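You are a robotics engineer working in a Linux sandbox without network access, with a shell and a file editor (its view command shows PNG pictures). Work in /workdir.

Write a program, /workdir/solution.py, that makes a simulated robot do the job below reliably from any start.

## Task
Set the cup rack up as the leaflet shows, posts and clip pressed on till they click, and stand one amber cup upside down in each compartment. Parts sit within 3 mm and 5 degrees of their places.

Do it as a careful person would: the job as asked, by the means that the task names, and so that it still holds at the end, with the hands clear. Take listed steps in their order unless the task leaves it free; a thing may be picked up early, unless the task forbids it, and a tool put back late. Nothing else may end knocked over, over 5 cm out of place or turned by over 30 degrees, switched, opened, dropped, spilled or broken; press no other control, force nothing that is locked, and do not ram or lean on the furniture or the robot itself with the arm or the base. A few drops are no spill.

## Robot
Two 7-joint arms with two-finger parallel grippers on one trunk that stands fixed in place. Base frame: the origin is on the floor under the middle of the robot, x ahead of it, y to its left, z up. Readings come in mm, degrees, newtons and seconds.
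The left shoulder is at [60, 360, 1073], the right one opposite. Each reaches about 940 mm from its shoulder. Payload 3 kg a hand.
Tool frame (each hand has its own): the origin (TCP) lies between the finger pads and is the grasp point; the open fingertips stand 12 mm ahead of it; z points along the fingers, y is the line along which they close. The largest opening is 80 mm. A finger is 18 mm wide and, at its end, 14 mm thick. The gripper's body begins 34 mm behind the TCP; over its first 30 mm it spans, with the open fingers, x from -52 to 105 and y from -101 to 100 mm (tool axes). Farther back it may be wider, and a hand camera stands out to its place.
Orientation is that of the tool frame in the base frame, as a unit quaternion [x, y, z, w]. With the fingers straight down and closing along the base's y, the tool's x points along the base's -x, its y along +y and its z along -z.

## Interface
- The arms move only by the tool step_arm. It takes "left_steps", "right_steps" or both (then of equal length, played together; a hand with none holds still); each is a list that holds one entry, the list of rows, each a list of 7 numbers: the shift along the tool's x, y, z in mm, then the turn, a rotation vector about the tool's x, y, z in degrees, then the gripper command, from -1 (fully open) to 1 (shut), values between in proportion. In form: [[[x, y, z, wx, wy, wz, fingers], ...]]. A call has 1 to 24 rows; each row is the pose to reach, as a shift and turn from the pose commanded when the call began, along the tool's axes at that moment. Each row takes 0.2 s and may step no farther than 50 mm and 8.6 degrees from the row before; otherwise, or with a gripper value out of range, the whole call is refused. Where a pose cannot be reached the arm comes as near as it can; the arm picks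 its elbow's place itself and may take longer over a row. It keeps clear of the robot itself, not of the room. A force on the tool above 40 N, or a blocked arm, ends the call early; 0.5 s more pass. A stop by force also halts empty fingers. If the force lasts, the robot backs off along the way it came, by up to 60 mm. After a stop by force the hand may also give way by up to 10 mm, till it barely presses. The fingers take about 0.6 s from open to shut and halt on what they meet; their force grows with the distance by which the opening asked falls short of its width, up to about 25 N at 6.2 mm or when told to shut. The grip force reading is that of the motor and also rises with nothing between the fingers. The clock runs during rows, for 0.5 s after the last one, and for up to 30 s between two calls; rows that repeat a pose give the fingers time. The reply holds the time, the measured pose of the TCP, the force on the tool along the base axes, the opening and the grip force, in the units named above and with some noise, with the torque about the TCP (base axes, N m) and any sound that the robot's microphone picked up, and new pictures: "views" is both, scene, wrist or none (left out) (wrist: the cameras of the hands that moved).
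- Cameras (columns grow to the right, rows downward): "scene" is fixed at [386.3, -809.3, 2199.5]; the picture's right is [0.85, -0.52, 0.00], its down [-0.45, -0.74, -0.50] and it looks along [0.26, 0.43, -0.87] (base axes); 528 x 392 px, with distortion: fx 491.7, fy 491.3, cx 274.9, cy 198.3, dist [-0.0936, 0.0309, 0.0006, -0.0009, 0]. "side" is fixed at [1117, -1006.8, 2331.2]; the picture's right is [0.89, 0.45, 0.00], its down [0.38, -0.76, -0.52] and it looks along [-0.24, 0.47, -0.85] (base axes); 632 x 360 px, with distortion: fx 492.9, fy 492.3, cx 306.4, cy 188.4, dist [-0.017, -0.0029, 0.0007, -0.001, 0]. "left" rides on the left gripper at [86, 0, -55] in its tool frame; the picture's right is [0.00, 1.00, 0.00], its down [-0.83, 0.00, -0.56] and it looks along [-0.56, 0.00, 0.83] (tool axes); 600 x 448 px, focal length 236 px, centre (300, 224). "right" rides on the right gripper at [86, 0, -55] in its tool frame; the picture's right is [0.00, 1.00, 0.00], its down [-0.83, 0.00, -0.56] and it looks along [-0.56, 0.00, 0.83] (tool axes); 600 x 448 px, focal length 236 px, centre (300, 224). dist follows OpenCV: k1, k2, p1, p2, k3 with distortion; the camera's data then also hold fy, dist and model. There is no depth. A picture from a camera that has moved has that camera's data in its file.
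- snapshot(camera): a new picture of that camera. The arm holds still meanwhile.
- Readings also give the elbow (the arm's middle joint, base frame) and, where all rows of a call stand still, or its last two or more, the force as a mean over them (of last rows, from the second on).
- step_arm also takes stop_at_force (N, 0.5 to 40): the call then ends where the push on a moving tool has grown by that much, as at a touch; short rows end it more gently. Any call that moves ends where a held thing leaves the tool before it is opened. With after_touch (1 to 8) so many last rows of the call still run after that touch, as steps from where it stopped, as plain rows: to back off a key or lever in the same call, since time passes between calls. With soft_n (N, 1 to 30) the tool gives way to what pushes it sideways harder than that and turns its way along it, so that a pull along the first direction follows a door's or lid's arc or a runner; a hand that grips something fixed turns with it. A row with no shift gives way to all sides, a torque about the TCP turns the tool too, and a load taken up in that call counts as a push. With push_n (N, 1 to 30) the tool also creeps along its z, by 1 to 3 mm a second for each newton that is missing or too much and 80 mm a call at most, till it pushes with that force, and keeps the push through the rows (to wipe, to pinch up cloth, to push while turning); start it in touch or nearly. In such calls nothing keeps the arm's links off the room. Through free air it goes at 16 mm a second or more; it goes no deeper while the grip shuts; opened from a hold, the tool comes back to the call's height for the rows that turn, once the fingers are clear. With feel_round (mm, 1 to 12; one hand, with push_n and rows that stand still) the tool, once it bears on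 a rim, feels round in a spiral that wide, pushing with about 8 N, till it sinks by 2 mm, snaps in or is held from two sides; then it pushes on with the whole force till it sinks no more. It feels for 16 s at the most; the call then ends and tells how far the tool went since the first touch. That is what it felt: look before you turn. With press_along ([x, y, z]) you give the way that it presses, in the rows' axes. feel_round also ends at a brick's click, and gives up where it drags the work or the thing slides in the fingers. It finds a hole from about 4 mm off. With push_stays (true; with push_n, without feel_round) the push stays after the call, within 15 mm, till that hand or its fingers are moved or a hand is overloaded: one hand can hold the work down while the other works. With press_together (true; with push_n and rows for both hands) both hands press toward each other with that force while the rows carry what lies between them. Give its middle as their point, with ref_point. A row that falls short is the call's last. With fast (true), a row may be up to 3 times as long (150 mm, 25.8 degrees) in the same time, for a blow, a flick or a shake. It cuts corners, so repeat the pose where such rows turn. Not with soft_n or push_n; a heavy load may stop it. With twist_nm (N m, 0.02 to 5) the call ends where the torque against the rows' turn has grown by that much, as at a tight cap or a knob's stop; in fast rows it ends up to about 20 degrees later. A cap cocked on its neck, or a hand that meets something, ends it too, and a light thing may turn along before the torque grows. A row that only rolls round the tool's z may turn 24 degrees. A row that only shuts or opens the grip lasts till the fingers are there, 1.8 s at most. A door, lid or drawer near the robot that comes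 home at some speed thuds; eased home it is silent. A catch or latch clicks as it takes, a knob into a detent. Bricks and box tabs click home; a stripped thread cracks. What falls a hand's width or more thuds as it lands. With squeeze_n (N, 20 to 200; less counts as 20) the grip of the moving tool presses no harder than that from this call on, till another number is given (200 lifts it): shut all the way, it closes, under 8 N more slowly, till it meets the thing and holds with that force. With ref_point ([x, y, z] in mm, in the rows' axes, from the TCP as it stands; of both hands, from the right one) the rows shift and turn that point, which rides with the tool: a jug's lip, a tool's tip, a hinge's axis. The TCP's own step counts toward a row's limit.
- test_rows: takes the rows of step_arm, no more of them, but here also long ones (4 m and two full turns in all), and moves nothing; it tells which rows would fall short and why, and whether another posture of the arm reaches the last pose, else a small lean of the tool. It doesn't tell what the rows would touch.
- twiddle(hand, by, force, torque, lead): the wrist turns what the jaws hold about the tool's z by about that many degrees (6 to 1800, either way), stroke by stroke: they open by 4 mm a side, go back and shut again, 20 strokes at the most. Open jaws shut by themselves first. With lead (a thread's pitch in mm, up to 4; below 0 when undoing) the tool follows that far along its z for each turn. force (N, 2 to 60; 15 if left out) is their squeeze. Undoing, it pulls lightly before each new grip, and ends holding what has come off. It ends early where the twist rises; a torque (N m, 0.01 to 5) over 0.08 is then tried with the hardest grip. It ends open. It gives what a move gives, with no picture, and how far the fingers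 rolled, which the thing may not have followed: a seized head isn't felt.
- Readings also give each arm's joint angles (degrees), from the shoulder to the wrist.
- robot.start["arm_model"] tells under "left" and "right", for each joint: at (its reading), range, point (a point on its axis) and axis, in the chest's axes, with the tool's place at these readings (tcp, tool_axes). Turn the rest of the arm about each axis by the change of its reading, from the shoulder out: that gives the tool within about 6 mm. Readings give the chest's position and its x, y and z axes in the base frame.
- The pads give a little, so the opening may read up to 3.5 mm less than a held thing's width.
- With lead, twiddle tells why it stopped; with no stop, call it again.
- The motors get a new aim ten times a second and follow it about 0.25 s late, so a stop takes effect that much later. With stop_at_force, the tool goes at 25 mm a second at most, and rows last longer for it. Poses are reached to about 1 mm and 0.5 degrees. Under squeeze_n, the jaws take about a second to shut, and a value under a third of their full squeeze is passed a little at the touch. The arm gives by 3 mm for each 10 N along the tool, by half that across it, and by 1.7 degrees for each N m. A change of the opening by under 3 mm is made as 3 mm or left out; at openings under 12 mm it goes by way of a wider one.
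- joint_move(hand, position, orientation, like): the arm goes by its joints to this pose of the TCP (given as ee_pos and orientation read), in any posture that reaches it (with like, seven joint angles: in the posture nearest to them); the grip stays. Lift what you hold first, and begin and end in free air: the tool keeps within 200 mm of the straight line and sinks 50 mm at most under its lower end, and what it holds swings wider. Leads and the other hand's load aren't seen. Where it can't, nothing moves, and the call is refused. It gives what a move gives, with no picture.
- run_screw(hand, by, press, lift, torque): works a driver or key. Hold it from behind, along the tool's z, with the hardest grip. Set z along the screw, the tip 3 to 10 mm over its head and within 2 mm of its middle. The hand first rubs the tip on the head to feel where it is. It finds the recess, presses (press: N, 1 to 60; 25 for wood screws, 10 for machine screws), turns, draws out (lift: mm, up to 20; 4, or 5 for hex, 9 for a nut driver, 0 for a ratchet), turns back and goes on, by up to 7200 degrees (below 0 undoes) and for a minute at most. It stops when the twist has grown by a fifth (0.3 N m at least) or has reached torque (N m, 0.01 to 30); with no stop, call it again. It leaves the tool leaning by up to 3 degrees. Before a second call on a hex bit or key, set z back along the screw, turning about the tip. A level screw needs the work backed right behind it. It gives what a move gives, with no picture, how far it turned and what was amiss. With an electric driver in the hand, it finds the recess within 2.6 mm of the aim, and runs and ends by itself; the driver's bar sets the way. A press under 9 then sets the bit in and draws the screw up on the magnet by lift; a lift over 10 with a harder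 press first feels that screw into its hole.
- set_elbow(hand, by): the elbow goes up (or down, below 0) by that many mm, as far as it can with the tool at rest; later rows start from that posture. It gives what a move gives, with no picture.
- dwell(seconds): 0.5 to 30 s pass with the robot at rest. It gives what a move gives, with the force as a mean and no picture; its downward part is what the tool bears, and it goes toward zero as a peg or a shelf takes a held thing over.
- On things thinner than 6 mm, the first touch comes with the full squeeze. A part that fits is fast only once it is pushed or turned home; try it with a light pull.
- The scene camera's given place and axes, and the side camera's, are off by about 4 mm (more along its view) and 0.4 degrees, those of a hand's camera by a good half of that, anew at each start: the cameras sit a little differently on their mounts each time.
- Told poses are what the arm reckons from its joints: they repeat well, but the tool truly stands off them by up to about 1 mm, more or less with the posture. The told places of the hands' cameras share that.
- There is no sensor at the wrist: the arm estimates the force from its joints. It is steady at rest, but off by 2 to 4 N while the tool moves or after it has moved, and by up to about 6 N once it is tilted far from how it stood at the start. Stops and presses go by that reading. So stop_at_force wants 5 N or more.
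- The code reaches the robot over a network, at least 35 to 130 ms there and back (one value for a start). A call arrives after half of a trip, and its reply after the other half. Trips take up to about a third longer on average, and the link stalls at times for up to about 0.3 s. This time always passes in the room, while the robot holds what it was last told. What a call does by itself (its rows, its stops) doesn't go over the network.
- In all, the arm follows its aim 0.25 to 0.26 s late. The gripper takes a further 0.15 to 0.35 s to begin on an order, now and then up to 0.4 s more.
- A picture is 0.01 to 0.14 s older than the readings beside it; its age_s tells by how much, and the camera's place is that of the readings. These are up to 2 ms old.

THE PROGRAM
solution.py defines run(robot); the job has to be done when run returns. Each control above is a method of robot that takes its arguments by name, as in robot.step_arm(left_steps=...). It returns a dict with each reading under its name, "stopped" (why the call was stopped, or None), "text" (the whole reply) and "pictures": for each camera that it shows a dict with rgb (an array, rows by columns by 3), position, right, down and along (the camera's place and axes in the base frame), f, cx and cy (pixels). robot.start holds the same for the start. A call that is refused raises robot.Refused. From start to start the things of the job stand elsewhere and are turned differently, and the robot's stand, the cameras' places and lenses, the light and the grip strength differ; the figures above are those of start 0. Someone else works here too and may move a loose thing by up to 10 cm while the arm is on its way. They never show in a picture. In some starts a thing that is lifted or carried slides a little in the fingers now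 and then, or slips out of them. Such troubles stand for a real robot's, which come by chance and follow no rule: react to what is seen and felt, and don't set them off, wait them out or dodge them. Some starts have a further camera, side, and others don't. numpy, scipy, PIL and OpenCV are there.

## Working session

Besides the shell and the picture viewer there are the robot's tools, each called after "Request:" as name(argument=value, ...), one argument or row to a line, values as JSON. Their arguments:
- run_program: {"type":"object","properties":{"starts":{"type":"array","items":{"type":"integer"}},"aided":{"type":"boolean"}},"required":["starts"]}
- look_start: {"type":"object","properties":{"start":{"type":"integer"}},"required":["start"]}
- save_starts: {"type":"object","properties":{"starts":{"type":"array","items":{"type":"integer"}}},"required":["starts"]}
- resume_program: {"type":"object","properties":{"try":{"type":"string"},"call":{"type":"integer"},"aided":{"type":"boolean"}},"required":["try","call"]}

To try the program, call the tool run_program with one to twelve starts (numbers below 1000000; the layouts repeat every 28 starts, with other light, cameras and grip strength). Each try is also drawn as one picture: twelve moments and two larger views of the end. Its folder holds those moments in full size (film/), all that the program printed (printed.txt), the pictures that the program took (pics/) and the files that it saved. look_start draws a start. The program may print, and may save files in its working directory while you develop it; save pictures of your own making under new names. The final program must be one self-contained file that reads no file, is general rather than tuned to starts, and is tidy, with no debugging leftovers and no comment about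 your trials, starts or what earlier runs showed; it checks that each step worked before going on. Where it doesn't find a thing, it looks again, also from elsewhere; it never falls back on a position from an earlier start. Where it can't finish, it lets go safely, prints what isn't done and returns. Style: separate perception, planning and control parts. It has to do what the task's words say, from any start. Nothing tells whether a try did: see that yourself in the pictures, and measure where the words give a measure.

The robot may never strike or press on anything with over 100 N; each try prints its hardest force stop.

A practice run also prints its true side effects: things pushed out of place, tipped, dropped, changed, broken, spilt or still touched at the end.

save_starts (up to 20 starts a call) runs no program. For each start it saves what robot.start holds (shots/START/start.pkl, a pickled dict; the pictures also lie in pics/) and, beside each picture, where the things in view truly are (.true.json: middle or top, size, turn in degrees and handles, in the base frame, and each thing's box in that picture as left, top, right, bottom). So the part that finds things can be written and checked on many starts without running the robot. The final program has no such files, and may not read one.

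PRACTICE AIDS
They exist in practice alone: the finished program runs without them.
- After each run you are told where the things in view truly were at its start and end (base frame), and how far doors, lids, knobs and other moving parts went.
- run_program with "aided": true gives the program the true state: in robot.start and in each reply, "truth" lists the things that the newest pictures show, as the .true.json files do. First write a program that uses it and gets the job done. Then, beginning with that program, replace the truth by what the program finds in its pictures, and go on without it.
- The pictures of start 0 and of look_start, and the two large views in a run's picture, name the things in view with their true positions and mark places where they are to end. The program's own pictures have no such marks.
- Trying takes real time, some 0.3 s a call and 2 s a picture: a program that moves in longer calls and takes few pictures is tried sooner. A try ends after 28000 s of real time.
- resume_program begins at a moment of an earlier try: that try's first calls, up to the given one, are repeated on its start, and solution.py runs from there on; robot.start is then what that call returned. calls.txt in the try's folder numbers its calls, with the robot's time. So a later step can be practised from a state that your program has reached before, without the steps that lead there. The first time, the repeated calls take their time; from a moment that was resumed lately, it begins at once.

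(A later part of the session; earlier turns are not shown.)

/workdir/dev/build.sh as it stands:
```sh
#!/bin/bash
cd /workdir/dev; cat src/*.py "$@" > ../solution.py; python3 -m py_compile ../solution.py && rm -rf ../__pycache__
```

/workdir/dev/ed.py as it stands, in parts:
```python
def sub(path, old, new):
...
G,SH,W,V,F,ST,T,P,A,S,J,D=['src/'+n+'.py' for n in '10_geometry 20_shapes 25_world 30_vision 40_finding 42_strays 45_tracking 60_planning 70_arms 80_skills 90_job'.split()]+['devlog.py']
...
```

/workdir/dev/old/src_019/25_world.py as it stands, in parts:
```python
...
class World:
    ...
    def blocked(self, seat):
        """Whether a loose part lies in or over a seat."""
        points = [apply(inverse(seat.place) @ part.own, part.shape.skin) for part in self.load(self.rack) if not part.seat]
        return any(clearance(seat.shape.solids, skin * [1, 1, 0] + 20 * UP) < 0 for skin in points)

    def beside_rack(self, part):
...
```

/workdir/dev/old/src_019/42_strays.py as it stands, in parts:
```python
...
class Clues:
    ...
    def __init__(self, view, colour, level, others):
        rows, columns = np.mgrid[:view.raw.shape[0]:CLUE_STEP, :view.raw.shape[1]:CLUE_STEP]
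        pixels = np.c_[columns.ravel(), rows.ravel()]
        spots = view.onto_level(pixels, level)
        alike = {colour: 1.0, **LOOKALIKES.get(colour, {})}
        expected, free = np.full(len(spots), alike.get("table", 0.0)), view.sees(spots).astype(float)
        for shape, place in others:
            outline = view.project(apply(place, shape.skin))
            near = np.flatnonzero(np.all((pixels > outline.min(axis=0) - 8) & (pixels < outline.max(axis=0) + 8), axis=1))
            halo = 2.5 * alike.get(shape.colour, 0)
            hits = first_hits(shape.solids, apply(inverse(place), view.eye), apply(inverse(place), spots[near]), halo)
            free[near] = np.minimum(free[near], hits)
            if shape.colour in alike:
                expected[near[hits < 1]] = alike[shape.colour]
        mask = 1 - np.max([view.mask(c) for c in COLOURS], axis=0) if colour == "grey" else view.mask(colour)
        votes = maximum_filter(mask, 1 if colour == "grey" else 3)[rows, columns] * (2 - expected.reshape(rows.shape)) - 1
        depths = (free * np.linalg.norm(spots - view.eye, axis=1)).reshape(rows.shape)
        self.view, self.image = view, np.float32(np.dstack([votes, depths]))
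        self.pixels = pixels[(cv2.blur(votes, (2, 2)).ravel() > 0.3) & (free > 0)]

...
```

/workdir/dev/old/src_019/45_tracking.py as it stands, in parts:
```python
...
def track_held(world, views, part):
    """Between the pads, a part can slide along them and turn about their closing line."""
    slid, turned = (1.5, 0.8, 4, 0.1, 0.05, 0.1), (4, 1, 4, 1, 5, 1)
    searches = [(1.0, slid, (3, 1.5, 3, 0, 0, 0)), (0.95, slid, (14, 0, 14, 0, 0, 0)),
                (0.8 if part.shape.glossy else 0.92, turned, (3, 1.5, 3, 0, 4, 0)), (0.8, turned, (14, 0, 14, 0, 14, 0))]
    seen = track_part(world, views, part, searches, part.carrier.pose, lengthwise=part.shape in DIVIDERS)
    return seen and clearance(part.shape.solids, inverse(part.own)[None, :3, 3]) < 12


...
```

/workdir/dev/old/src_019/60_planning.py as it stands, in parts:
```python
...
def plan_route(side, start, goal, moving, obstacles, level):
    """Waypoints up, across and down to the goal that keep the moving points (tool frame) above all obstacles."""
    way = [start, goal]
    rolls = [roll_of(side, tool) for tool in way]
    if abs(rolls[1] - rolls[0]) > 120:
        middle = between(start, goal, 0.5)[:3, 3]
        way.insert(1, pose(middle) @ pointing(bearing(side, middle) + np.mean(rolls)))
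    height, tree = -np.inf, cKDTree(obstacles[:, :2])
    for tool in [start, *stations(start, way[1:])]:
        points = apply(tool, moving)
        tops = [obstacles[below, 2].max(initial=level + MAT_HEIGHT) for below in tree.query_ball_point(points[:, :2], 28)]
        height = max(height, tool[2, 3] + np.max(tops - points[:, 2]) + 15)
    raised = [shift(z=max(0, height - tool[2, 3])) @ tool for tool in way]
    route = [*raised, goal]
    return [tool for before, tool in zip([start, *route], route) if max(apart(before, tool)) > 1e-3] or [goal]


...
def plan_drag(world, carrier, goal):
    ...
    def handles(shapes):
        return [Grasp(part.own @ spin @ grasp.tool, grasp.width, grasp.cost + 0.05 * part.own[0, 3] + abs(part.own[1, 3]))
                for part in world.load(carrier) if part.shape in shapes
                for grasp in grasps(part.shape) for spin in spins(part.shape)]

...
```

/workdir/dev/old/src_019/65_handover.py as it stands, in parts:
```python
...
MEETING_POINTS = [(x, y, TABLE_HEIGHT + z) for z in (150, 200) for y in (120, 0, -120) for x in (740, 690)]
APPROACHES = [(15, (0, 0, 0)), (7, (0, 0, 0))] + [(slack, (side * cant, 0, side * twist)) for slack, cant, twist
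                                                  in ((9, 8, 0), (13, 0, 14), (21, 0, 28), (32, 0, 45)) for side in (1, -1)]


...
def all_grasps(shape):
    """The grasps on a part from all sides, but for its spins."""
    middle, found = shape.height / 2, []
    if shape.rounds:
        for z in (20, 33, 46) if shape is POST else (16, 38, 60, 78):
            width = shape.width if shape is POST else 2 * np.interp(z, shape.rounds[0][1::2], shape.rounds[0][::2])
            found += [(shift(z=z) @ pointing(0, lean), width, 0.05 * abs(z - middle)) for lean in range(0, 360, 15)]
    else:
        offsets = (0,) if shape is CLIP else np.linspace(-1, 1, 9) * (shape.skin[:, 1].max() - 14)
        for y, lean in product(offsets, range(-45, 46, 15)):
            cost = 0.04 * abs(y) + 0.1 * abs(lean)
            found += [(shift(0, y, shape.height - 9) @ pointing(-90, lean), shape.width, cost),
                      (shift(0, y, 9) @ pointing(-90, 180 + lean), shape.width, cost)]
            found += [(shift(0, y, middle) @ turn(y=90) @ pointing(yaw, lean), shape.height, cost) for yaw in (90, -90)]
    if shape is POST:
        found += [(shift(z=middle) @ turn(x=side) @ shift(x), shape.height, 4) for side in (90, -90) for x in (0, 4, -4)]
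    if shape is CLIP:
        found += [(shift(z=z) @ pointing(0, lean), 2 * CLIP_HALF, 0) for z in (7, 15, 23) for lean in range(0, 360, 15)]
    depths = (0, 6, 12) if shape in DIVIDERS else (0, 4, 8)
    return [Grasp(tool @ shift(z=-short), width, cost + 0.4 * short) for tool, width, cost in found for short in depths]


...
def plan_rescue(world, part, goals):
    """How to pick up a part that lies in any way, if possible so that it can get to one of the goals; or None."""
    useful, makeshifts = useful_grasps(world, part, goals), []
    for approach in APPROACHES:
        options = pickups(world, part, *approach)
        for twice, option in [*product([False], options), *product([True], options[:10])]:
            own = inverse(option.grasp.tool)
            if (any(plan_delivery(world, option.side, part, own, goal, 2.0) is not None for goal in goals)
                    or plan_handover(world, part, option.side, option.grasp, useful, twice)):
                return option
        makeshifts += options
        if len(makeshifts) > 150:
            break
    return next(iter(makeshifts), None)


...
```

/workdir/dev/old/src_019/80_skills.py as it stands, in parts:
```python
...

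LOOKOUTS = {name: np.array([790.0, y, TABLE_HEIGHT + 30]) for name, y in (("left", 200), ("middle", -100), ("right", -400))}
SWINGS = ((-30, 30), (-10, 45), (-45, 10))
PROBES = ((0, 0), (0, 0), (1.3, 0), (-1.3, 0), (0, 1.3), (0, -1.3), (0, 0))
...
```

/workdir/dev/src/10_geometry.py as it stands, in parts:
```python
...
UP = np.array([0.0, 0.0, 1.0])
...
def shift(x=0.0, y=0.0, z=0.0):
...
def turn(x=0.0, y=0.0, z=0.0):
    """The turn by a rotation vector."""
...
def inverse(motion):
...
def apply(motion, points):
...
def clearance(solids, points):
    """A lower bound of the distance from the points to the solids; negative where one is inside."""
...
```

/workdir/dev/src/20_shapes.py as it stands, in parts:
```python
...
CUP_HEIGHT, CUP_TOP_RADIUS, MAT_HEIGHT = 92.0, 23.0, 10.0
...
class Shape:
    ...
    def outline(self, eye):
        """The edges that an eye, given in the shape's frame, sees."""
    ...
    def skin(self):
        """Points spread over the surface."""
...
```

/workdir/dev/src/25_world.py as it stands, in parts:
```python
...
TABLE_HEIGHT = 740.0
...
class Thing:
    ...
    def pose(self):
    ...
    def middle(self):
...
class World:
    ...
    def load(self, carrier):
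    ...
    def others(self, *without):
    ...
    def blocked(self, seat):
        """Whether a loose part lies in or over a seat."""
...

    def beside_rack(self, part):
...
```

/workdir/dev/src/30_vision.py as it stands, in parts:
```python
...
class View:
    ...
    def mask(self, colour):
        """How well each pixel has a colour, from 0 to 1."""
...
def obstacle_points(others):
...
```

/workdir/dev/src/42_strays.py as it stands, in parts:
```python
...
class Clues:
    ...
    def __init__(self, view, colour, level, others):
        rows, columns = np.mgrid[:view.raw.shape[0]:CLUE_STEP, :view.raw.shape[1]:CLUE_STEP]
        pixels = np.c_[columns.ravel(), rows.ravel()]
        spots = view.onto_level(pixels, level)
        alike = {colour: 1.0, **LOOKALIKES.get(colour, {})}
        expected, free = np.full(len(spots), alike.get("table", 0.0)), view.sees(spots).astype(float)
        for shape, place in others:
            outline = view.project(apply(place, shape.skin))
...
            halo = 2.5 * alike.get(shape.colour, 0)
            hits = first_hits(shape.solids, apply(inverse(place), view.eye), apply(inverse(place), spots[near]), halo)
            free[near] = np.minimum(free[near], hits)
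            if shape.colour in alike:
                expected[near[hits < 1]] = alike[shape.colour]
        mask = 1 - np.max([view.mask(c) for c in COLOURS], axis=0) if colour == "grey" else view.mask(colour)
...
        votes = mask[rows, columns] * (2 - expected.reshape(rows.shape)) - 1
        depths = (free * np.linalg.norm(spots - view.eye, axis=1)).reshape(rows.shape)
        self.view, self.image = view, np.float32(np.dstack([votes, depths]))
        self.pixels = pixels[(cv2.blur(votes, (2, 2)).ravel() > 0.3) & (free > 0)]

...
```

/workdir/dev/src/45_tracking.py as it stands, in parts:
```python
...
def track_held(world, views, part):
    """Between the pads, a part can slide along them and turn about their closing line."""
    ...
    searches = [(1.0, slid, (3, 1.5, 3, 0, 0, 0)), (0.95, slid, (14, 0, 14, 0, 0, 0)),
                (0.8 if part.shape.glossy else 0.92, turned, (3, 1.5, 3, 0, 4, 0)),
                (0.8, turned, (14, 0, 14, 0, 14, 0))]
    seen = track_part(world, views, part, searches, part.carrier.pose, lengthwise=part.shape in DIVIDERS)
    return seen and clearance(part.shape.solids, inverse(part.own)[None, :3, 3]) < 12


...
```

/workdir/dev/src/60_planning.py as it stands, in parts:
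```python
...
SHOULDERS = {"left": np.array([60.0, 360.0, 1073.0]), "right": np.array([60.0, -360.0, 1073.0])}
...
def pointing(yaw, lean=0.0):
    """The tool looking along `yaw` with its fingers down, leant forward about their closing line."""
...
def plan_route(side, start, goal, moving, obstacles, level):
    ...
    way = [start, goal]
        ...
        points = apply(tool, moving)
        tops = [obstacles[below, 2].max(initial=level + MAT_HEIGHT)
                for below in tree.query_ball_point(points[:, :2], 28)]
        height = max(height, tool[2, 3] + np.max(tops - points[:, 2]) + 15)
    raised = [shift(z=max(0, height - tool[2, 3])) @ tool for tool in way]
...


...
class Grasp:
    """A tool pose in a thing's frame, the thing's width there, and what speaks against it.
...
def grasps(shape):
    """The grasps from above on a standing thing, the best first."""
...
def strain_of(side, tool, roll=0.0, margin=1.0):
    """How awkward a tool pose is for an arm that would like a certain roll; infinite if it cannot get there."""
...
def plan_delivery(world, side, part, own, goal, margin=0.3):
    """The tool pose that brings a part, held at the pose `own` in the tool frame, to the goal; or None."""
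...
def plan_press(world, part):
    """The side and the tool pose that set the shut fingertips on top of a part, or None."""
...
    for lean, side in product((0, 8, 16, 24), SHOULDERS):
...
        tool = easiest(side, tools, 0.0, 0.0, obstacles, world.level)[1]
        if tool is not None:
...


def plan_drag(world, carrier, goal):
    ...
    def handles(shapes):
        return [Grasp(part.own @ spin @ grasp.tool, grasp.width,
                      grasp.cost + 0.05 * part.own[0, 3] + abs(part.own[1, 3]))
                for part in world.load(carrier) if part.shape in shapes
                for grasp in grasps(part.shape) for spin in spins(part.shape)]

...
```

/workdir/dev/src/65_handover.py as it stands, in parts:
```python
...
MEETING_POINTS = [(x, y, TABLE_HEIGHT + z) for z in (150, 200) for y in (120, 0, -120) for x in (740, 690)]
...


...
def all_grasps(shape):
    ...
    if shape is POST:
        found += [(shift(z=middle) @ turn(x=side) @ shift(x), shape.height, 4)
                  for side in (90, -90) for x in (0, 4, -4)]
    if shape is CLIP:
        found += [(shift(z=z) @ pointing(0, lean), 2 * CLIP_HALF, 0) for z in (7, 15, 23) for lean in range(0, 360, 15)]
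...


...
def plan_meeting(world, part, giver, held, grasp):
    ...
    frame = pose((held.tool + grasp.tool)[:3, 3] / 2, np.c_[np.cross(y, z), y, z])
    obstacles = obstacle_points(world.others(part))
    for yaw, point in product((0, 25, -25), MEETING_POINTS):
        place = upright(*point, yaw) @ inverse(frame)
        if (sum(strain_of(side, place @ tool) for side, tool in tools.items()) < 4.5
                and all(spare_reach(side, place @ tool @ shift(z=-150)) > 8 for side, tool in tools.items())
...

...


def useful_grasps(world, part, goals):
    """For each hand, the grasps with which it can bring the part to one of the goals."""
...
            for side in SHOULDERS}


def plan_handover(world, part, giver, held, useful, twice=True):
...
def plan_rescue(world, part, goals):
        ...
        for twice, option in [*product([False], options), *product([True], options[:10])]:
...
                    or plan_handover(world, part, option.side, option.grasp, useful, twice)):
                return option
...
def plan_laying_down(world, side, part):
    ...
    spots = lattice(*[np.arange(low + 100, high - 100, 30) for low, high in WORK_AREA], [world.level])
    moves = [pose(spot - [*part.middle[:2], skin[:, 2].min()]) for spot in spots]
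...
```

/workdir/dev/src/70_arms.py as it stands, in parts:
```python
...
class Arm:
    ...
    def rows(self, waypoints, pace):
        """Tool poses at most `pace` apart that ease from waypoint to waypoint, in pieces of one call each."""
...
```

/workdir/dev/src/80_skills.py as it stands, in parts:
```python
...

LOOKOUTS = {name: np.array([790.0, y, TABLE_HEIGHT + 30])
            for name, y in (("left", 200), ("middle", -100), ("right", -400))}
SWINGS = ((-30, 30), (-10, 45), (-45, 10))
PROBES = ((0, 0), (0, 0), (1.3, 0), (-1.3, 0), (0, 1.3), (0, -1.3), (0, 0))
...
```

```bash
cd /workdir/dev && diff -rq src old/src_019; cat ed.py; python3 - <<'E'
from ed import *
sub(W,'''        points = [apply(inverse(seat.place) @ part.own, part.shape.skin) for part in self.load(self.rack) if not part.seat]
        return any(clearance(seat.shape.solids, skin * [1, 1, 0] + 20 * UP) < 0 for skin in points)
''','''        loose = [part for part in self.load(self.rack) if not part.seat]
        skins = [apply(inverse(seat.place) @ part.own, part.shape.skin) for part in loose]
        return any(clearance(seat.shape.solids, skin * [1, 1, 0] + 20 * UP) < 0 for skin in skins)
''')
sub(ST,'''            near = np.flatnonzero(np.all((pixels > outline.min(axis=0) - 8) & (pixels < outline.max(axis=0) + 8), axis=1))
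''','''            low, high = outline.min(axis=0) - 8, outline.max(axis=0) + 8
            near = np.flatnonzero(np.all((pixels > low) & (pixels < high), axis=1))
''')
sub(ST,'''        votes = maximum_filter(mask, 1 if colour == "grey" else 3)[rows, columns] * (2 - expected.reshape(rows.shape)) - 1
''','''        mask = maximum_filter(mask, 1 if colour == "grey" else 3)
        votes = mask[rows, columns] * (2 - expected.reshape(rows.shape)) - 1
''')
sub(T,'''                (0.8 if part.shape.glossy else 0.92, turned, (3, 1.5, 3, 0, 4, 0)), (0.8, turned, (14, 0, 14, 0, 14, 0))]
''','''                (0.8 if part.shape.glossy else 0.92, turned, (3, 1.5, 3, 0, 4, 0)),
                (0.8, turned, (14, 0, 14, 0, 14, 0))]
''')
sub(P,'''        tops = [obstacles[below, 2].max(initial=level + MAT_HEIGHT) for below in tree.query_ball_point(points[:, :2], 28)]
''','''        tops = [obstacles[below, 2].max(initial=level + MAT_HEIGHT)
                for below in tree.query_ball_point(points[:, :2], 28)]
''')
sub(P,'''    obstacles = obstacle_points(world.others(part))
    for lean, side in product((0, 8, 16, 24), SHOULDERS):
        tools = [part.pose @ shift(z=part.shape.height) @ pointing(yaw, lean) @ shift(z=-12) for yaw in range(0, 360, 30)]
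''','''    obstacles, top = obstacle_points(world.others(part)), part.pose @ shift(z=part.shape.height)
    for lean, side in product((0, 8, 16, 24), SHOULDERS):
        tools = [top @ pointing(yaw, lean) @ shift(z=-12) for yaw in range(0, 360, 30)]
''')
sub(P,'''        return [Grasp(part.own @ spin @ grasp.tool, grasp.width, grasp.cost + 0.05 * part.own[0, 3] + abs(part.own[1, 3]))
''','''        return [Grasp(part.own @ spin @ grasp.tool, grasp.width,
                      grasp.cost + 0.05 * part.own[0, 3] + abs(part.own[1, 3]))
''')
sub(H,'''APPROACHES = [(15, (0, 0, 0)), (7, (0, 0, 0))] + [(slack, (side * cant, 0, side * twist)) for slack, cant, twist
                                                  in ((9, 8, 0), (13, 0, 14), (21, 0, 28), (32, 0, 45)) for side in (1, -1)]
''','''# The slack and the skew with which the fingers may come, the plainest first.
APPROACHES = [(15, (0, 0, 0)), (7, (0, 0, 0)), (9, (8, 0, 0)), (9, (-8, 0, 0)), (13, (0, 0, 14)), (13, (0, 0, -14)),
              (21, (0, 0, 28)), (21, (0, 0, -28)), (32, (0, 0, 45)), (32, (0, 0, -45))]
''')
sub(H,'''        found += [(shift(z=middle) @ turn(x=side) @ shift(x), shape.height, 4) for side in (90, -90) for x in (0, 4, -4)]
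''','''        found += [(shift(z=middle) @ turn(x=side) @ shift(x), shape.height, 4)
                  for side in (90, -90) for x in (0, 4, -4)]
''')
sub(H,'''def useful_grasps(world, part, goals):
    """For each hand, the grasps with which it can bring the part to one of the goals."""
    return {side: [grasp for grasp in grasps(part.shape)
                   if any(plan_delivery(world, side, part, inverse(grasp.tool), goal, 2.0) is not None for goal in goals)]
            for side in SHOULDERS}
''','''def can_deliver(world, side, part, grasp, goals):
    return any(plan_delivery(world, side, part, inverse(grasp.tool), goal, 2.0) is not None for goal in goals)


def useful_grasps(world, part, goals):
    """For each hand, the grasps with which it can bring the part to one of the goals."""
    return {side: [grasp for grasp in grasps(part.shape) if can_deliver(world, side, part, grasp, goals)]
            for side in SHOULDERS}
''')
sub(H,'''            own = inverse(option.grasp.tool)
            if (any(plan_delivery(world, option.side, part, own, goal, 2.0) is not None for goal in goals)
''','''            if (can_deliver(world, option.side, part, option.grasp, goals)
''')
sub(H,'''    moves = [pose(spot - [*part.middle[:2], skin[:, 2].min()]) for spot in spots]
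    return max(moves, key=lambda move: taken.query(apply(move, skin)[:, :2])[0].min() - strain_of(side, move @ tool)) @ tool
''','''    moves = [pose(spot - [*part.middle[:2], skin[:, 2].min()]) for spot in spots]
    merits = [taken.query(apply(move, skin)[:, :2])[0].min() - strain_of(side, move @ tool) for move in moves]
    return moves[np.argmax(merits)] @ tool
''')
sub(S,'''LOOKOUTS = {name: np.array([790.0, y, TABLE_HEIGHT + 30]) for name, y in (("left", 200), ("middle", -100), ("right", -400))}
''','''LOOKOUTS = {name: np.array([790.0, y, TABLE_HEIGHT + 30])
            for name, y in (("left", 200), ("middle", -100), ("right", -400))}
''')
E
awk 'length>120' src/*.py; ./build.sh devlog.py && python3 mock.py 0 1 2 | tail
```

```text
def sub(path, old, new):
    path='/workdir/dev/'+path; s=open(path).read(); assert s.count(old)==1, (path, s.count(old), old); open(path,'w').write(s.replace(old,new))
G,SH,W,V,F,ST,T,P,A,S,J,D=['src/'+n+'.py' for n in '10_geometry 20_shapes 25_world 30_vision 40_finding 42_strays 45_tracking 60_planning 70_arms 80_skills 90_job'.split()]+['devlog.py']
def cut(path,a,b,new):
    path='/workdir/dev/'+path;s=open(path).read();i=s.index(a);j=s.index(b,i) if b else len(s);open(path,'w').write(s[:i]+new+s[j:])
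H='src/65_handover.py'
The rack is set up and filled.
0 t 508 201 100 spare 16.2  cpu 7 R1 L-1 R12 L1 L9 L7 L8 R2 L5 L0 L3 L1 R2 R1 R1 R1 R1 R1 R4 R4 R4
The rack is set up and filled.
1 t 521 203 100 spare 18.8  cpu 7 R1 L-1 L15 L1 L9 L4 L7 R7 L5 L0 L3 L1 R2 R1 R1 R1 R1 R1 R4 R4 R4
The rack is set up and filled.
2 t 507 201 100 spare 18.8  cpu 6 R1 L-1 L15 L1 L9 L5 L8 R5 L5 L0 L3 L1 R2 R1 R1 R1 R1 R1 R4 R4 R4
```

```bash
cd /workdir/dev && ./build.sh devlog.py && grep -c "deliberate drops" ../solution.py; grep -n "truth" ../solution.py | cut -c1-80; ls ../runs | tail -3
```

```text
0
2250:    _st['n']+=1;v.n=_st['n'];v.truth=r.get('truth')
2253:    _pk.dump(dict(raw=cv2.imencode('.png',v.raw)[1],told=v.told,f=v.focal,s
2299:    dbg('   FOUND',self.shape.name,[v.n for v in self.views],*(['none'] if 
019_start87
019_start88
019_start89
```

Request:
run_program(
  starts=[90,91,92,93,94,95,96,97,98,99,100,101],
)

```text
start 90: the program ran to its end; ended at 696 s after 360 calls; force stops 0; side effects: none; picture: runs/020_start90/film.png
truly, at the start (base frame, mm): cup rack middle [775.0, -126.0, 771.0], turned -93.0 degrees; long divider middle [769.0, 185.0, 770.0], turned -88.0 degrees; long divider middle [817.0, 187.0, 770.0], turned -88.0 degrees; short divider middle [865.0, 188.0, 770.0], turned -88.0 degrees; short divider middle [913.0, 190.0, 770.0], turned -88.0 degrees; amber cup middle [855.0, -336.0, 796.0], turned -90.0 degrees; amber cup middle [855.0, -420.0, 796.0], turned -90.0 degrees; amber cup middle [855.0, -504.0, 796.0], turned -90.0 degrees; amber cup middle [775.0, -336.0, 796.0], turned -90.0 degrees; amber cup middle [775.0, -420.0, 796.0], turned -90.0 degrees; amber cup middle [775.0, -504.0, 796.0], turned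 -90.0 degrees; amber cup middle [695.0, -336.0, 796.0], turned -90.0 degrees; amber cup middle [695.0, -420.0, 796.0], turned -90.0 degrees; amber cup middle [695.0, -504.0, 796.0], turned -90.0 degrees; stacking post middle [703.0, 294.0, 778.0], turned -88.0 degrees; stacking post middle [704.0, 244.0, 778.0], turned -88.0 degrees
truly, at the end (base frame, mm): cup rack middle [775.0, -124.0, 771.0], turned -90.0 degrees; long divider middle [811.0, -124.0, 768.0], turned -90.0 degrees; long divider middle [738.0, -124.0, 768.0], turned -90.0 degrees; short divider middle [774.0, -166.0, 768.0], turned 180.0 degrees; short divider middle [775.0, -81.0, 768.0], turned 0.0 degrees; amber cup middle [702.0, -37.0, 792.0], turned -75.0 degrees; amber cup middle [701.0, -124.0, 792.0], turned -45.0 degrees; amber cup middle [702.0, -211.0, 792.0], turned -60.0 degrees; amber cup middle [848.0, -37.0, 792.0], turned -90.0 degrees; amber cup middle [847.0, -211.0, 792.0], turned -60.0 degrees; amber cup middle [775.0, -210.0, 792.0], turned -105.0 degrees; amber cup middle [848.0, -123.0, 792.0], turned -90.0 degrees; amber cup middle [775.0, -36.0, 792.0], turned -31.0 degrees; amber cup middle [774.0, -123.0, 792.0], turned -45.0 degrees; stacking post middle [669.0, -249.0, 821.0], turned -135.0 degrees; stacking post middle [670.0, 1.0, 821.0], turned -75.0 degrees
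near left post: the rack is not where it was
The rack is set up and filled.
calls 360 wall 846

start 91: the program ran to its end; ended at 663 s after 337 calls; force stops 0; side effects: none; picture: runs/020_start91/film.png
truly, at the start (base frame, mm): cup rack middle [771.0, -128.0, 771.0], turned -93.0 degrees; long divider middle [737.0, 218.0, 770.0], turned -99.0 degrees; long divider middle [785.0, 210.0, 770.0], turned -99.0 degrees; short divider middle [832.0, 203.0, 770.0], turned -99.0 degrees; short divider middle [880.0, 195.0, 770.0], turned -99.0 degrees; amber cup middle [855.0, -336.0, 796.0], turned -90.0 degrees; amber cup middle [855.0, -420.0, 796.0], turned -90.0 degrees; amber cup middle [855.0, -504.0, 796.0], turned -90.0 degrees; amber cup middle [775.0, -336.0, 796.0], turned -90.0 degrees; amber cup middle [775.0, -420.0, 796.0], turned -90.0 degrees; amber cup middle [775.0, -504.0, 796.0], turned -90.0 degrees; amber cup middle [695.0, -336.0, 796.0], turned -90.0 degrees; amber cup middle [695.0, -420.0, 796.0], turned -90.0 degrees; amber cup middle [695.0, -504.0, 796.0], turned -90.0 degrees; stacking post middle [694.0, 338.0, 778.0], turned -99.0 degrees; stacking post middle [686.0, 289.0, 778.0], turned -99.0 degrees
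truly, at the end (base frame, mm): cup rack middle [769.0, -124.0, 771.0], turned -90.0 degrees; long divider middle [733.0, -124.0, 768.0], turned -90.0 degrees; long divider middle [805.0, -125.0, 768.0], turned -90.0 degrees; short divider middle [769.0, -167.0, 768.0], turned 180.0 degrees; short divider middle [769.0, -82.0, 768.0], turned 180.0 degrees; amber cup middle [696.0, -38.0, 792.0], turned -60.0 degrees; amber cup middle [696.0, -125.0, 792.0], turned -45.0 degrees; amber cup middle [696.0, -211.0, 792.0], turned -60.0 degrees; amber cup middle [843.0, -38.0, 792.0], turned -90.0 degrees; amber cup middle [842.0, -211.0, 792.0], turned -60.0 degrees; amber cup middle [768.0, -211.0, 792.0], turned -105.0 degrees; amber cup middle [843.0, -125.0, 792.0], turned -90.0 degrees; amber cup middle [769.0, -38.0, 792.0], turned -30.0 degrees; amber cup middle [770.0, -124.0, 792.0], turned -45.0 degrees; stacking post middle [663.0, -249.0, 821.0], turned -149.0 degrees; stacking post middle [664.0, 1.0, 821.0], turned -165.0 degrees
The rack is set up and filled.
calls 337 wall 786

start 92: the program ran to its end; ended at 570 s after 272 calls; force stops 0; side effects: cup rack post on the floor; picture: runs/020_start92/film.png
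truly, at the start (base frame, mm): cup rack middle [801.0, -123.0, 771.0], turned -86.0 degrees; long divider middle [743.0, 185.0, 770.0], turned -92.0 degrees; long divider middle [791.0, 184.0, 770.0], turned -92.0 degrees; short divider middle [839.0, 182.0, 770.0], turned -92.0 degrees; short divider middle [887.0, 180.0, 770.0], turned -92.0 degrees; amber cup middle [855.0, -336.0, 796.0], turned -90.0 degrees; amber cup middle [855.0, -420.0, 796.0], turned -90.0 degrees; amber cup middle [855.0, -504.0, 796.0], turned -90.0 degrees; amber cup middle [775.0, -336.0, 796.0], turned -90.0 degrees; amber cup middle [775.0, -420.0, 796.0], turned -90.0 degrees; amber cup middle [775.0, -504.0, 796.0], turned -90.0 degrees; amber cup middle [695.0, -336.0, 796.0], turned -90.0 degrees; amber cup middle [695.0, -420.0, 796.0], turned -90.0 degrees; amber cup middle [695.0, -504.0, 796.0], turned -90.0 degrees; stacking post middle [685.0, 299.0, 778.0], turned -92.0 degrees; stacking post middle [683.0, 249.0, 778.0], turned -92.0 degrees
truly, at the end (base frame, mm): cup rack middle [801.0, -123.0, 771.0], turned -90.0 degrees; long divider middle [837.0, -123.0, 768.0], turned -90.0 degrees; long divider middle [765.0, -123.0, 768.0], turned -90.0 degrees; short divider middle [801.0, -167.0, 768.0], turned 180.0 degrees; short divider middle [801.0, -80.0, 768.0], turned 0.0 degrees; amber cup middle [855.0, -336.0, 796.0], turned -90.0 degrees; amber cup middle [855.0, -420.0, 796.0], turned -90.0 degrees; amber cup middle [855.0, -504.0, 796.0], turned -90.0 degrees; amber cup middle [775.0, -336.0, 796.0], turned -90.0 degrees; amber cup middle [775.0, -420.0, 796.0], turned -90.0 degrees; amber cup middle [775.0, -504.0, 796.0], turned -90.0 degrees; amber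 cup middle [695.0, -336.0, 796.0], turned -90.0 degrees; amber cup middle [695.0, -420.0, 796.0], turned -90.0 degrees; amber cup middle [695.0, -504.0, 796.0], turned -90.0 degrees; stacking post middle [696.0, 2.0, 821.0], turned -121.0 degrees; stacking post middle [256.0, 351.0, 9.0], turned -162.0 degrees
near left post: the load slipped in the left hand
near left post: the post is not where it was
near right post: no post is in sight and within reach
near right post: no post is in sight and within reach
near right post: no post is in sight and within reach
near right post: no post is in sight and within reach
near right post: no post is in sight and within reach
near right post: no post is in sight and within reach
Not done: near right post; clip; far left cup; far middle cup; far right cup; middle left cup; middle middle cup; middle right cup; near left cup; near middle cup; near right cup
calls 272 wall 706

start 93: the program ran to its end; ended at 644 s after 334 calls; force stops 0; side effects: none; picture: runs/020_start93/film.png
truly, at the start (base frame, mm): cup rack middle [813.0, -128.0, 771.0], turned -83.0 degrees; long divider middle [731.0, 194.0, 770.0], turned -80.0 degrees; long divider middle [778.0, 203.0, 770.0], turned -80.0 degrees; short divider middle [826.0, 211.0, 770.0], turned -80.0 degrees; short divider middle [873.0, 219.0, 770.0], turned -80.0 degrees; amber cup middle [855.0, -336.0, 796.0], turned -90.0 degrees; amber cup middle [855.0, -420.0, 796.0], turned -90.0 degrees; amber cup middle [855.0, -504.0, 796.0], turned -90.0 degrees; amber cup middle [775.0, -336.0, 796.0], turned -90.0 degrees; amber cup middle [775.0, -420.0, 796.0], turned -90.0 degrees; amber cup middle [775.0, -504.0, 796.0], turned -90.0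 degrees; amber cup middle [695.0, -336.0, 796.0], turned -90.0 degrees; amber cup middle [695.0, -420.0, 796.0], turned -90.0 degrees; amber cup middle [695.0, -504.0, 796.0], turned -90.0 degrees; stacking post middle [651.0, 294.0, 778.0], turned -80.0 degrees; stacking post middle [659.0, 245.0, 778.0], turned -80.0 degrees
truly, at the end (base frame, mm): cup rack middle [812.0, -127.0, 771.0], turned -90.0 degrees; long divider middle [848.0, -127.0, 768.0], turned -90.0 degrees; long divider middle [775.0, -127.0, 768.0], turned -90.0 degrees; short divider middle [811.0, -170.0, 768.0], turned 180.0 degrees; short divider middle [812.0, -84.0, 768.0], turned 0.0 degrees; amber cup middle [739.0, -40.0, 792.0], turned -60.0 degrees; amber cup middle [739.0, -127.0, 792.0], turned -60.0 degrees; amber cup middle [739.0, -212.0, 792.0], turned -60.0 degrees; amber cup middle [886.0, -40.0, 792.0], turned -76.0 degrees; amber cup middle [884.0, -214.0, 792.0], turned -60.0 degrees; amber cup middle [812.0, -213.0, 792.0], turned -105.0 degrees; amber cup middle [884.0, -127.0, 792.0], turned -90.0 degrees; amber cup middle [812.0, -40.0, 792.0], turned -30.0 degrees; amber cup middle [813.0, -126.0, 792.0], turned -60.0 degrees; stacking post middle [706.0, -252.0, 821.0], turned -120.0 degrees; stacking post middle [707.0, -2.0, 821.0], turned -75.0 degrees
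The rack is set up and filled.
calls 334 wall 802

start 94: the program ran to its end; ended at 682 s after 349 calls; force stops 0; side effects: none; picture: runs/020_start94/film.png
truly, at the start (base frame, mm): cup rack middle [792.0, -129.0, 771.0], turned -98.0 degrees; long divider middle [732.0, 181.0, 770.0], turned -89.0 degrees; long divider middle [780.0, 181.0, 770.0], turned -89.0 degrees; short divider middle [828.0, 182.0, 770.0], turned -89.0 degrees; short divider middle [876.0, 183.0, 770.0], turned -89.0 degrees; amber cup middle [857.0, -341.0, 796.0], turned -91.0 degrees; amber cup middle [856.0, -425.0, 796.0], turned -91.0 degrees; amber cup middle [855.0, -509.0, 796.0], turned -91.0 degrees; amber cup middle [777.0, -339.0, 796.0], turned -91.0 degrees; amber cup middle [776.0, -423.0, 796.0], turned -91.0 degrees; amber cup middle [775.0, -507.0, 796.0], turned -91.0 degrees; amber cup middle [697.0, -338.0, 796.0], turned -91.0 degrees; amber cup middle [696.0, -422.0, 796.0], turned -91.0 degrees; amber cup middle [695.0, -506.0, 796.0], turned -91.0 degrees; stacking post middle [669.0, 292.0, 778.0], turned -89.0 degrees; stacking post middle [670.0, 242.0, 778.0], turned -89.0 degrees
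truly, at the end (base frame, mm): cup rack middle [791.0, -123.0, 771.0], turned -90.0 degrees; long divider middle [827.0, -123.0, 768.0], turned -90.0 degrees; long divider middle [754.0, -124.0, 768.0], turned -90.0 degrees; short divider middle [791.0, -166.0, 768.0], turned -180.0 degrees; short divider middle [790.0, -80.0, 768.0], turned 0.0 degrees; amber cup middle [717.0, -37.0, 792.0], turned -61.0 degrees; amber cup middle [717.0, -123.0, 792.0], turned -45.0 degrees; amber cup middle [719.0, -210.0, 792.0], turned -61.0 degrees; amber cup middle [863.0, -36.0, 792.0], turned -105.0 degrees; amber cup middle [865.0, -209.0, 792.0], turned -61.0 degrees; amber cup middle [790.0, -209.0, 792.0], turned -105.0 degrees; amber cup middle [864.0, -123.0, 792.0], turned -91.0 degrees; amber cup middle [790.0, -37.0, 792.0], turned -30.0 degrees; amber cup middle [790.0, -124.0, 792.0], turned -46.0 degrees; stacking post middle [686.0, -248.0, 821.0], turned -135.0 degrees; stacking post middle [685.0, 2.0, 821.0], turned -75.0 degrees
near left cup: the cup is not where it was
The rack is set up and filled.
calls 349 wall 846

start 95: the program ran to its end; ended at 703 s after 360 calls; force stops 0; side effects: none; picture: runs/020_start95/film.png
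truly, at the start (base frame, mm): cup rack middle [795.0, -126.0, 771.0], turned -91.0 degrees; long divider middle [731.0, 215.0, 770.0], turned -83.0 degrees; long divider middle [779.0, 220.0, 770.0], turned -83.0 degrees; short divider middle [827.0, 226.0, 770.0], turned -83.0 degrees; short divider middle [874.0, 231.0, 770.0], turned -83.0 degrees; amber cup middle [855.0, -336.0, 796.0], turned -90.0 degrees; amber cup middle [855.0, -420.0, 796.0], turned -90.0 degrees; amber cup middle [855.0, -504.0, 796.0], turned -90.0 degrees; amber cup middle [775.0, -336.0, 796.0], turned -90.0 degrees; amber cup middle [775.0, -420.0, 796.0], turned -90.0 degrees; amber cup middle [775.0, -504.0, 796.0], turned -90.0 degrees; amber cup middle [695.0, -336.0, 796.0], turned -90.0 degrees; amber cup middle [695.0, -420.0, 796.0], turned -90.0 degrees; amber cup middle [695.0, -504.0, 796.0], turned -90.0 degrees; stacking post middle [657.0, 319.0, 778.0], turned -83.0 degrees; stacking post middle [663.0, 269.0, 778.0], turned -83.0 degrees
truly, at the end (base frame, mm): cup rack middle [794.0, -123.0, 771.0], turned -90.0 degrees; long divider middle [831.0, -123.0, 768.0], turned -90.0 degrees; long divider middle [758.0, -123.0, 768.0], turned -90.0 degrees; short divider middle [794.0, -166.0, 768.0], turned -180.0 degrees; short divider middle [794.0, -80.0, 768.0], turned 0.0 degrees; amber cup middle [720.0, -37.0, 792.0], turned -60.0 degrees; amber cup middle [722.0, -124.0, 792.0], turned -44.0 degrees; amber cup middle [721.0, -209.0, 792.0], turned -60.0 degrees; amber cup middle [868.0, -36.0, 792.0], turned -90.0 degrees; amber cup middle [867.0, -209.0, 792.0], turned -60.0 degrees; amber cup middle [794.0, -210.0, 792.0], turned -105.0 degrees; amber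 cup middle [867.0, -123.0, 792.0], turned -90.0 degrees; amber cup middle [794.0, -37.0, 792.0], turned -45.0 degrees; amber cup middle [794.0, -123.0, 792.0], turned -45.0 degrees; stacking post middle [689.0, -248.0, 821.0], turned -135.0 degrees; stacking post middle [689.0, 2.0, 821.0], turned -93.0 degrees
near middle cup: the load slipped in the right hand
The rack is set up and filled.
calls 360 wall 837

start 96: the program ran to its end; ended at 700 s after 359 calls; force stops 0; side effects: none; picture: runs/020_start96/film.png
truly, at the start (base frame, mm): cup rack middle [762.0, -115.0, 771.0], turned -87.0 degrees; long divider middle [750.0, 207.0, 770.0], turned -95.0 degrees; long divider middle [798.0, 203.0, 770.0], turned -95.0 degrees; short divider middle [846.0, 198.0, 770.0], turned -95.0 degrees; short divider middle [893.0, 194.0, 770.0], turned -95.0 degrees; amber cup middle [855.0, -336.0, 796.0], turned -90.0 degrees; amber cup middle [855.0, -420.0, 796.0], turned -90.0 degrees; amber cup middle [855.0, -504.0, 796.0], turned -90.0 degrees; amber cup middle [775.0, -336.0, 796.0], turned -90.0 degrees; amber cup middle [775.0, -420.0, 796.0], turned -90.0 degrees; amber cup middle [775.0, -504.0, 796.0], turned -90.0 degrees; amber cup middle [695.0, -336.0, 796.0], turned -90.0 degrees; amber cup middle [695.0, -420.0, 796.0], turned -90.0 degrees; amber cup middle [695.0, -504.0, 796.0], turned -90.0 degrees; stacking post middle [699.0, 325.0, 778.0], turned -95.0 degrees; stacking post middle [694.0, 275.0, 778.0], turned -95.0 degrees
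truly, at the end (base frame, mm): cup rack middle [759.0, -122.0, 771.0], turned -90.0 degrees; long divider middle [723.0, -122.0, 768.0], turned -90.0 degrees; long divider middle [795.0, -121.0, 768.0], turned -90.0 degrees; short divider middle [759.0, -164.0, 768.0], turned -180.0 degrees; short divider middle [759.0, -78.0, 768.0], turned 0.0 degrees; amber cup middle [686.0, -35.0, 792.0], turned -59.0 degrees; amber cup middle [686.0, -122.0, 792.0], turned -45.0 degrees; amber cup middle [686.0, -208.0, 792.0], turned -65.0 degrees; amber cup middle [831.0, -35.0, 792.0], turned -89.0 degrees; amber cup middle [832.0, -208.0, 792.0], turned -60.0 degrees; amber cup middle [759.0, -208.0, 792.0], turned -105.0 degrees; amber cup middle [833.0, -121.0, 792.0], turned -89.0 degrees; amber cup middle [759.0, -35.0, 792.0], turned -29.0 degrees; amber cup middle [759.0, -122.0, 792.0], turned -44.0 degrees; stacking post middle [655.0, -247.0, 821.0], turned -134.0 degrees; stacking post middle [653.0, 3.0, 821.0], turned -165.0 degrees
drawing the rack near: the rack is not where it was
The rack is set up and filled.
calls 359 wall 862

start 97: the program ran to its end; ended at 584 s after 273 calls; force stops 0; side effects: none; picture: runs/020_start97/film.png
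truly, at the start (base frame, mm): cup rack middle [789.0, -124.0, 771.0], turned -98.0 degrees; long divider middle [755.0, 187.0, 770.0], turned -92.0 degrees; long divider middle [803.0, 185.0, 770.0], turned -92.0 degrees; short divider middle [851.0, 184.0, 770.0], turned -92.0 degrees; short divider middle [899.0, 182.0, 770.0], turned -92.0 degrees; amber cup middle [855.0, -336.0, 796.0], turned -90.0 degrees; amber cup middle [855.0, -420.0, 796.0], turned -90.0 degrees; amber cup middle [855.0, -504.0, 796.0], turned -90.0 degrees; amber cup middle [775.0, -336.0, 796.0], turned -90.0 degrees; amber cup middle [775.0, -420.0, 796.0], turned -90.0 degrees; amber cup middle [775.0, -504.0, 796.0], turned -90.0 degrees; amber cup middle [695.0, -336.0, 796.0], turned -90.0 degrees; amber cup middle [695.0, -420.0, 796.0], turned -90.0 degrees; amber cup middle [695.0, -504.0, 796.0], turned -90.0 degrees; stacking post middle [697.0, 301.0, 778.0], turned -92.0 degrees; stacking post middle [695.0, 251.0, 778.0], turned -92.0 degrees
truly, at the end (base frame, mm): cup rack middle [857.0, -126.0, 771.0], turned -91.0 degrees; long divider middle [894.0, -126.0, 768.0], turned -91.0 degrees; long divider middle [821.0, -126.0, 768.0], turned -91.0 degrees; short divider middle [857.0, -169.0, 768.0], turned 179.0 degrees; short divider middle [858.0, -83.0, 768.0], turned -1.0 degrees; amber cup middle [855.0, -336.0, 796.0], turned -90.0 degrees; amber cup middle [855.0, -420.0, 796.0], turned -90.0 degrees; amber cup middle [855.0, -504.0, 796.0], turned -90.0 degrees; amber cup middle [775.0, -336.0, 796.0], turned -90.0 degrees; amber cup middle [775.0, -420.0, 796.0], turned -90.0 degrees; amber cup middle [775.0, -504.0, 796.0], turned -90.0 degrees; amber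 cup middle [695.0, -336.0, 796.0], turned -90.0 degrees; amber cup middle [695.0, -420.0, 796.0], turned -90.0 degrees; amber cup middle [695.0, -504.0, 796.0], turned -90.0 degrees; stacking post middle [769.0, -36.0, 755.0], turned -4.0 degrees; stacking post middle [754.0, 0.0, 821.0], turned -76.0 degrees
drawing the rack near: the rack is not where it was
near right post: the load slipped in the left hand
near right post: no post is in sight and within reach
near right post: no post is in sight and within reach
near right post: no post is in sight and within reach
near right post: no post is in sight and within reach
near right post: no post is in sight and within reach
Not done: near right post; clip; far left cup; far middle cup; far right cup; middle left cup; middle middle cup; middle right cup; near left cup; near middle cup; near right cup
calls 273 wall 716

start 98: the program ran to its end; ended at 777 s after 388 calls; force stops 0; side effects: none; picture: runs/020_start98/film.png
truly, at the start (base frame, mm): cup rack middle [785.0, -117.0, 771.0], turned -87.0 degrees; long divider middle [774.0, 226.0, 770.0], turned -103.0 degrees; long divider middle [821.0, 215.0, 770.0], turned -103.0 degrees; short divider middle [868.0, 205.0, 770.0], turned -103.0 degrees; short divider middle [915.0, 194.0, 770.0], turned -103.0 degrees; amber cup middle [865.0, -335.0, 796.0], turned -94.0 degrees; amber cup middle [859.0, -419.0, 796.0], turned -94.0 degrees; amber cup middle [853.0, -503.0, 796.0], turned -94.0 degrees; amber cup middle [785.0, -330.0, 796.0], turned -94.0 degrees; amber cup middle [779.0, -413.0, 796.0], turned -94.0 degrees; amber cup middle [773.0, -497.0, 796.0], turned -94.0 degrees; amber cup middle [705.0, -324.0,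 796.0], turned -94.0 degrees; amber cup middle [699.0, -408.0, 796.0], turned -94.0 degrees; amber cup middle [693.0, -491.0, 796.0], turned -94.0 degrees; stacking post middle [738.0, 348.0, 778.0], turned -103.0 degrees; stacking post middle [727.0, 300.0, 778.0], turned -103.0 degrees
truly, at the end (base frame, mm): cup rack middle [784.0, -123.0, 771.0], turned -90.0 degrees; long divider middle [748.0, -123.0, 768.0], turned -90.0 degrees; long divider middle [820.0, -123.0, 768.0], turned -90.0 degrees; short divider middle [783.0, -166.0, 768.0], turned 180.0 degrees; short divider middle [784.0, -80.0, 768.0], turned 180.0 degrees; amber cup middle [712.0, -36.0, 792.0], turned -68.0 degrees; amber cup middle [712.0, -123.0, 792.0], turned -95.0 degrees; amber cup middle [711.0, -210.0, 792.0], turned -65.0 degrees; amber cup middle [858.0, -37.0, 792.0], turned -95.0 degrees; amber cup middle [857.0, -211.0, 792.0], turned -35.0 degrees; amber cup middle [784.0, -210.0, 792.0], turned -80.0 degrees; amber cup middle [858.0, -124.0, 792.0], turned -139.0 degrees; amber cup middle [785.0, -37.0, 792.0], turned -95.0 degrees; amber cup middle [784.0, -124.0, 792.0], turned -50.0 degrees; stacking post middle [678.0, -248.0, 821.0], turned -150.0 degrees; stacking post middle [680.0, 2.0, 821.0], turned -144.0 degrees
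far long divider: the load slipped in the left hand
near right post: the rack is not where it was
near right post: the rack is not where it was
far middle cup: the cup is not where it was
The rack is set up and filled.
calls 388 wall 939

start 99: the program ran to its end; ended at 921 s after 445 calls; force stops 0; side effects: none; picture: runs/020_start99/film.png
truly, at the start (base frame, mm): cup rack middle [758.0, -131.0, 771.0], turned -90.0 degrees; long divider middle [749.0, 197.0, 770.0], turned -93.0 degrees; long divider middle [797.0, 195.0, 770.0], turned -93.0 degrees; short divider middle [845.0, 192.0, 770.0], turned -93.0 degrees; short divider middle [893.0, 190.0, 770.0], turned -93.0 degrees; amber cup middle [859.0, -345.0, 796.0], turned -95.0 degrees; amber cup middle [852.0, -429.0, 796.0], turned -95.0 degrees; amber cup middle [844.0, -512.0, 796.0], turned -95.0 degrees; amber cup middle [779.0, -338.0, 796.0], turned -95.0 degrees; amber cup middle [772.0, -421.0, 796.0], turned -95.0 degrees; amber cup middle [764.0, -505.0, 796.0], turned -95.0 degrees; amber cup middle [700.0, -331.0, 796.0], turned -95.0 degrees; amber cup middle [692.0, -414.0, 796.0], turned -95.0 degrees; amber cup middle [685.0, -498.0, 796.0], turned -95.0 degrees; stacking post middle [693.0, 312.0, 778.0], turned -93.0 degrees; stacking post middle [690.0, 262.0, 778.0], turned -93.0 degrees
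truly, at the end (base frame, mm): cup rack middle [757.0, -123.0, 771.0], turned -90.0 degrees; long divider middle [721.0, -123.0, 768.0], turned -90.0 degrees; long divider middle [793.0, -123.0, 768.0], turned -90.0 degrees; short divider middle [757.0, -166.0, 768.0], turned 180.0 degrees; short divider middle [757.0, -80.0, 768.0], turned 0.0 degrees; amber cup middle [684.0, -36.0, 792.0], turned -65.0 degrees; amber cup middle [684.0, -123.0, 792.0], turned -50.0 degrees; amber cup middle [684.0, -209.0, 792.0], turned -61.0 degrees; amber cup middle [830.0, -36.0, 792.0], turned -95.0 degrees; amber cup middle [758.0, -123.0, 792.0], turned -98.0 degrees; amber cup middle [757.0, -209.0, 792.0], turned -110.0 degrees; amber cup middle [831.0, -122.0, 792.0], turned -95.0 degrees; amber cup middle [830.0, -209.0, 792.0], turned -35.0 degrees; amber cup middle [757.0, -36.0, 792.0], turned -50.0 degrees; stacking post middle [652.0, -248.0, 821.0], turned -135.0 degrees; stacking post middle [652.0, 2.0, 821.0], turned -164.0 degrees
near long divider: the load slipped in the left hand
near long divider: the long divider is not where it was
far right cup: the load slipped in the right hand
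middle middle cup: the load slipped in the right hand
near right cup: the load slipped in the right hand
The rack is set up and filled.
calls 445 wall 1086

start 100: the program ran to its end; ended at 1007 s after 467 calls; force stops 0; side effects: none; picture: runs/020_start100/film.png
truly, at the start (base frame, mm): cup rack middle [802.0, -130.0, 771.0], turned -98.0 degrees; long divider middle [739.0, 221.0, 770.0], turned -89.0 degrees; long divider middle [787.0, 222.0, 770.0], turned -89.0 degrees; short divider middle [835.0, 224.0, 770.0], turned -89.0 degrees; short divider middle [883.0, 225.0, 770.0], turned -89.0 degrees; amber cup middle [855.0, -336.0, 796.0], turned -90.0 degrees; amber cup middle [855.0, -420.0, 796.0], turned -90.0 degrees; amber cup middle [855.0, -504.0, 796.0], turned -90.0 degrees; amber cup middle [775.0, -336.0, 796.0], turned -90.0 degrees; amber cup middle [775.0, -420.0, 796.0], turned -90.0 degrees; amber cup middle [775.0, -504.0, 796.0], turned -90.0 degrees; amber cup middle [695.0, -336.0, 796.0], turned -90.0 degrees; amber cup middle [695.0, -420.0, 796.0], turned -90.0 degrees; amber cup middle [695.0, -504.0, 796.0], turned -90.0 degrees; stacking post middle [675.0, 332.0, 778.0], turned -89.0 degrees; stacking post middle [676.0, 282.0, 778.0], turned -89.0 degrees
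truly, at the end (base frame, mm): cup rack middle [801.0, -123.0, 771.0], turned -90.0 degrees; long divider middle [837.0, -123.0, 768.0], turned -90.0 degrees; long divider middle [765.0, -123.0, 768.0], turned -90.0 degrees; short divider middle [801.0, -166.0, 768.0], turned -180.0 degrees; short divider middle [801.0, -80.0, 768.0], turned 0.0 degrees; amber cup middle [728.0, -37.0, 792.0], turned -65.0 degrees; amber cup middle [729.0, -123.0, 792.0], turned -45.0 degrees; amber cup middle [728.0, -210.0, 792.0], turned -59.0 degrees; amber cup middle [875.0, -37.0, 792.0], turned -75.0 degrees; amber cup middle [875.0, -210.0, 792.0], turned -30.0 degrees; amber cup middle [801.0, -209.0, 792.0], turned 146.0 degrees; amber cup middle [875.0, -123.0, 792.0], turned -90.0 degrees; amber cup middle [802.0, -37.0, 792.0], turned -45.0 degrees; amber cup middle [802.0, -123.0, 792.0], turned 88.0 degrees; stacking post middle [696.0, -248.0, 821.0], turned -135.0 degrees; stacking post middle [696.0, 2.0, 821.0], turned -76.0 degrees
far long divider: the rack is not where it was
far left cup: the load slipped in the right hand
middle middle cup: the load slipped in the right hand
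middle middle cup: the cup is not where it was
middle right cup: the load slipped in the right hand
The rack is set up and filled.
calls 467 wall 1197

start 101: the program ran to its end; ended at 666 s after 338 calls; force stops 0; side effects: none; picture: runs/020_start101/film.png
truly, at the start (base frame, mm): cup rack middle [765.0, -127.0, 771.0], turned -92.0 degrees; long divider middle [733.0, 168.0, 770.0], turned -89.0 degrees; long divider middle [781.0, 169.0, 770.0], turned -89.0 degrees; short divider middle [829.0, 170.0, 770.0], turned -89.0 degrees; short divider middle [877.0, 170.0, 770.0], turned -89.0 degrees; amber cup middle [855.0, -336.0, 796.0], turned -90.0 degrees; amber cup middle [855.0, -420.0, 796.0], turned -90.0 degrees; amber cup middle [855.0, -504.0, 796.0], turned -90.0 degrees; amber cup middle [775.0, -336.0, 796.0], turned -90.0 degrees; amber cup middle [775.0, -420.0, 796.0], turned -90.0 degrees; amber cup middle [775.0, -504.0, 796.0], turned -90.0 degrees; amber cup middle [695.0, -336.0, 796.0], turned -90.0 degrees; amber cup middle [695.0, -420.0, 796.0], turned -90.0 degrees; amber cup middle [695.0, -504.0, 796.0], turned -90.0 degrees; stacking post middle [669.0, 279.0, 778.0], turned -89.0 degrees; stacking post middle [670.0, 229.0, 778.0], turned -89.0 degrees
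truly, at the end (base frame, mm): cup rack middle [763.0, -124.0, 771.0], turned -90.0 degrees; long divider middle [800.0, -124.0, 768.0], turned -90.0 degrees; long divider middle [727.0, -124.0, 768.0], turned -90.0 degrees; short divider middle [763.0, -167.0, 768.0], turned 180.0 degrees; short divider middle [764.0, -81.0, 768.0], turned 0.0 degrees; amber cup middle [690.0, -37.0, 792.0], turned -60.0 degrees; amber cup middle [691.0, -124.0, 792.0], turned -45.0 degrees; amber cup middle [690.0, -210.0, 792.0], turned -60.0 degrees; amber cup middle [837.0, -37.0, 792.0], turned -45.0 degrees; amber cup middle [836.0, -211.0, 792.0], turned -60.0 degrees; amber cup middle [763.0, -210.0, 792.0], turned -105.0 degrees; amber cup middle [837.0, -125.0, 792.0], turned -90.0 degrees; amber cup middle [764.0, -37.0, 792.0], turned -33.0 degrees; amber cup middle [763.0, -124.0, 792.0], turned -60.0 degrees; stacking post middle [657.0, -249.0, 821.0], turned -135.0 degrees; stacking post middle [659.0, 1.0, 821.0], turned -75.0 degrees
The rack is set up and filled.
calls 338 wall 791
```

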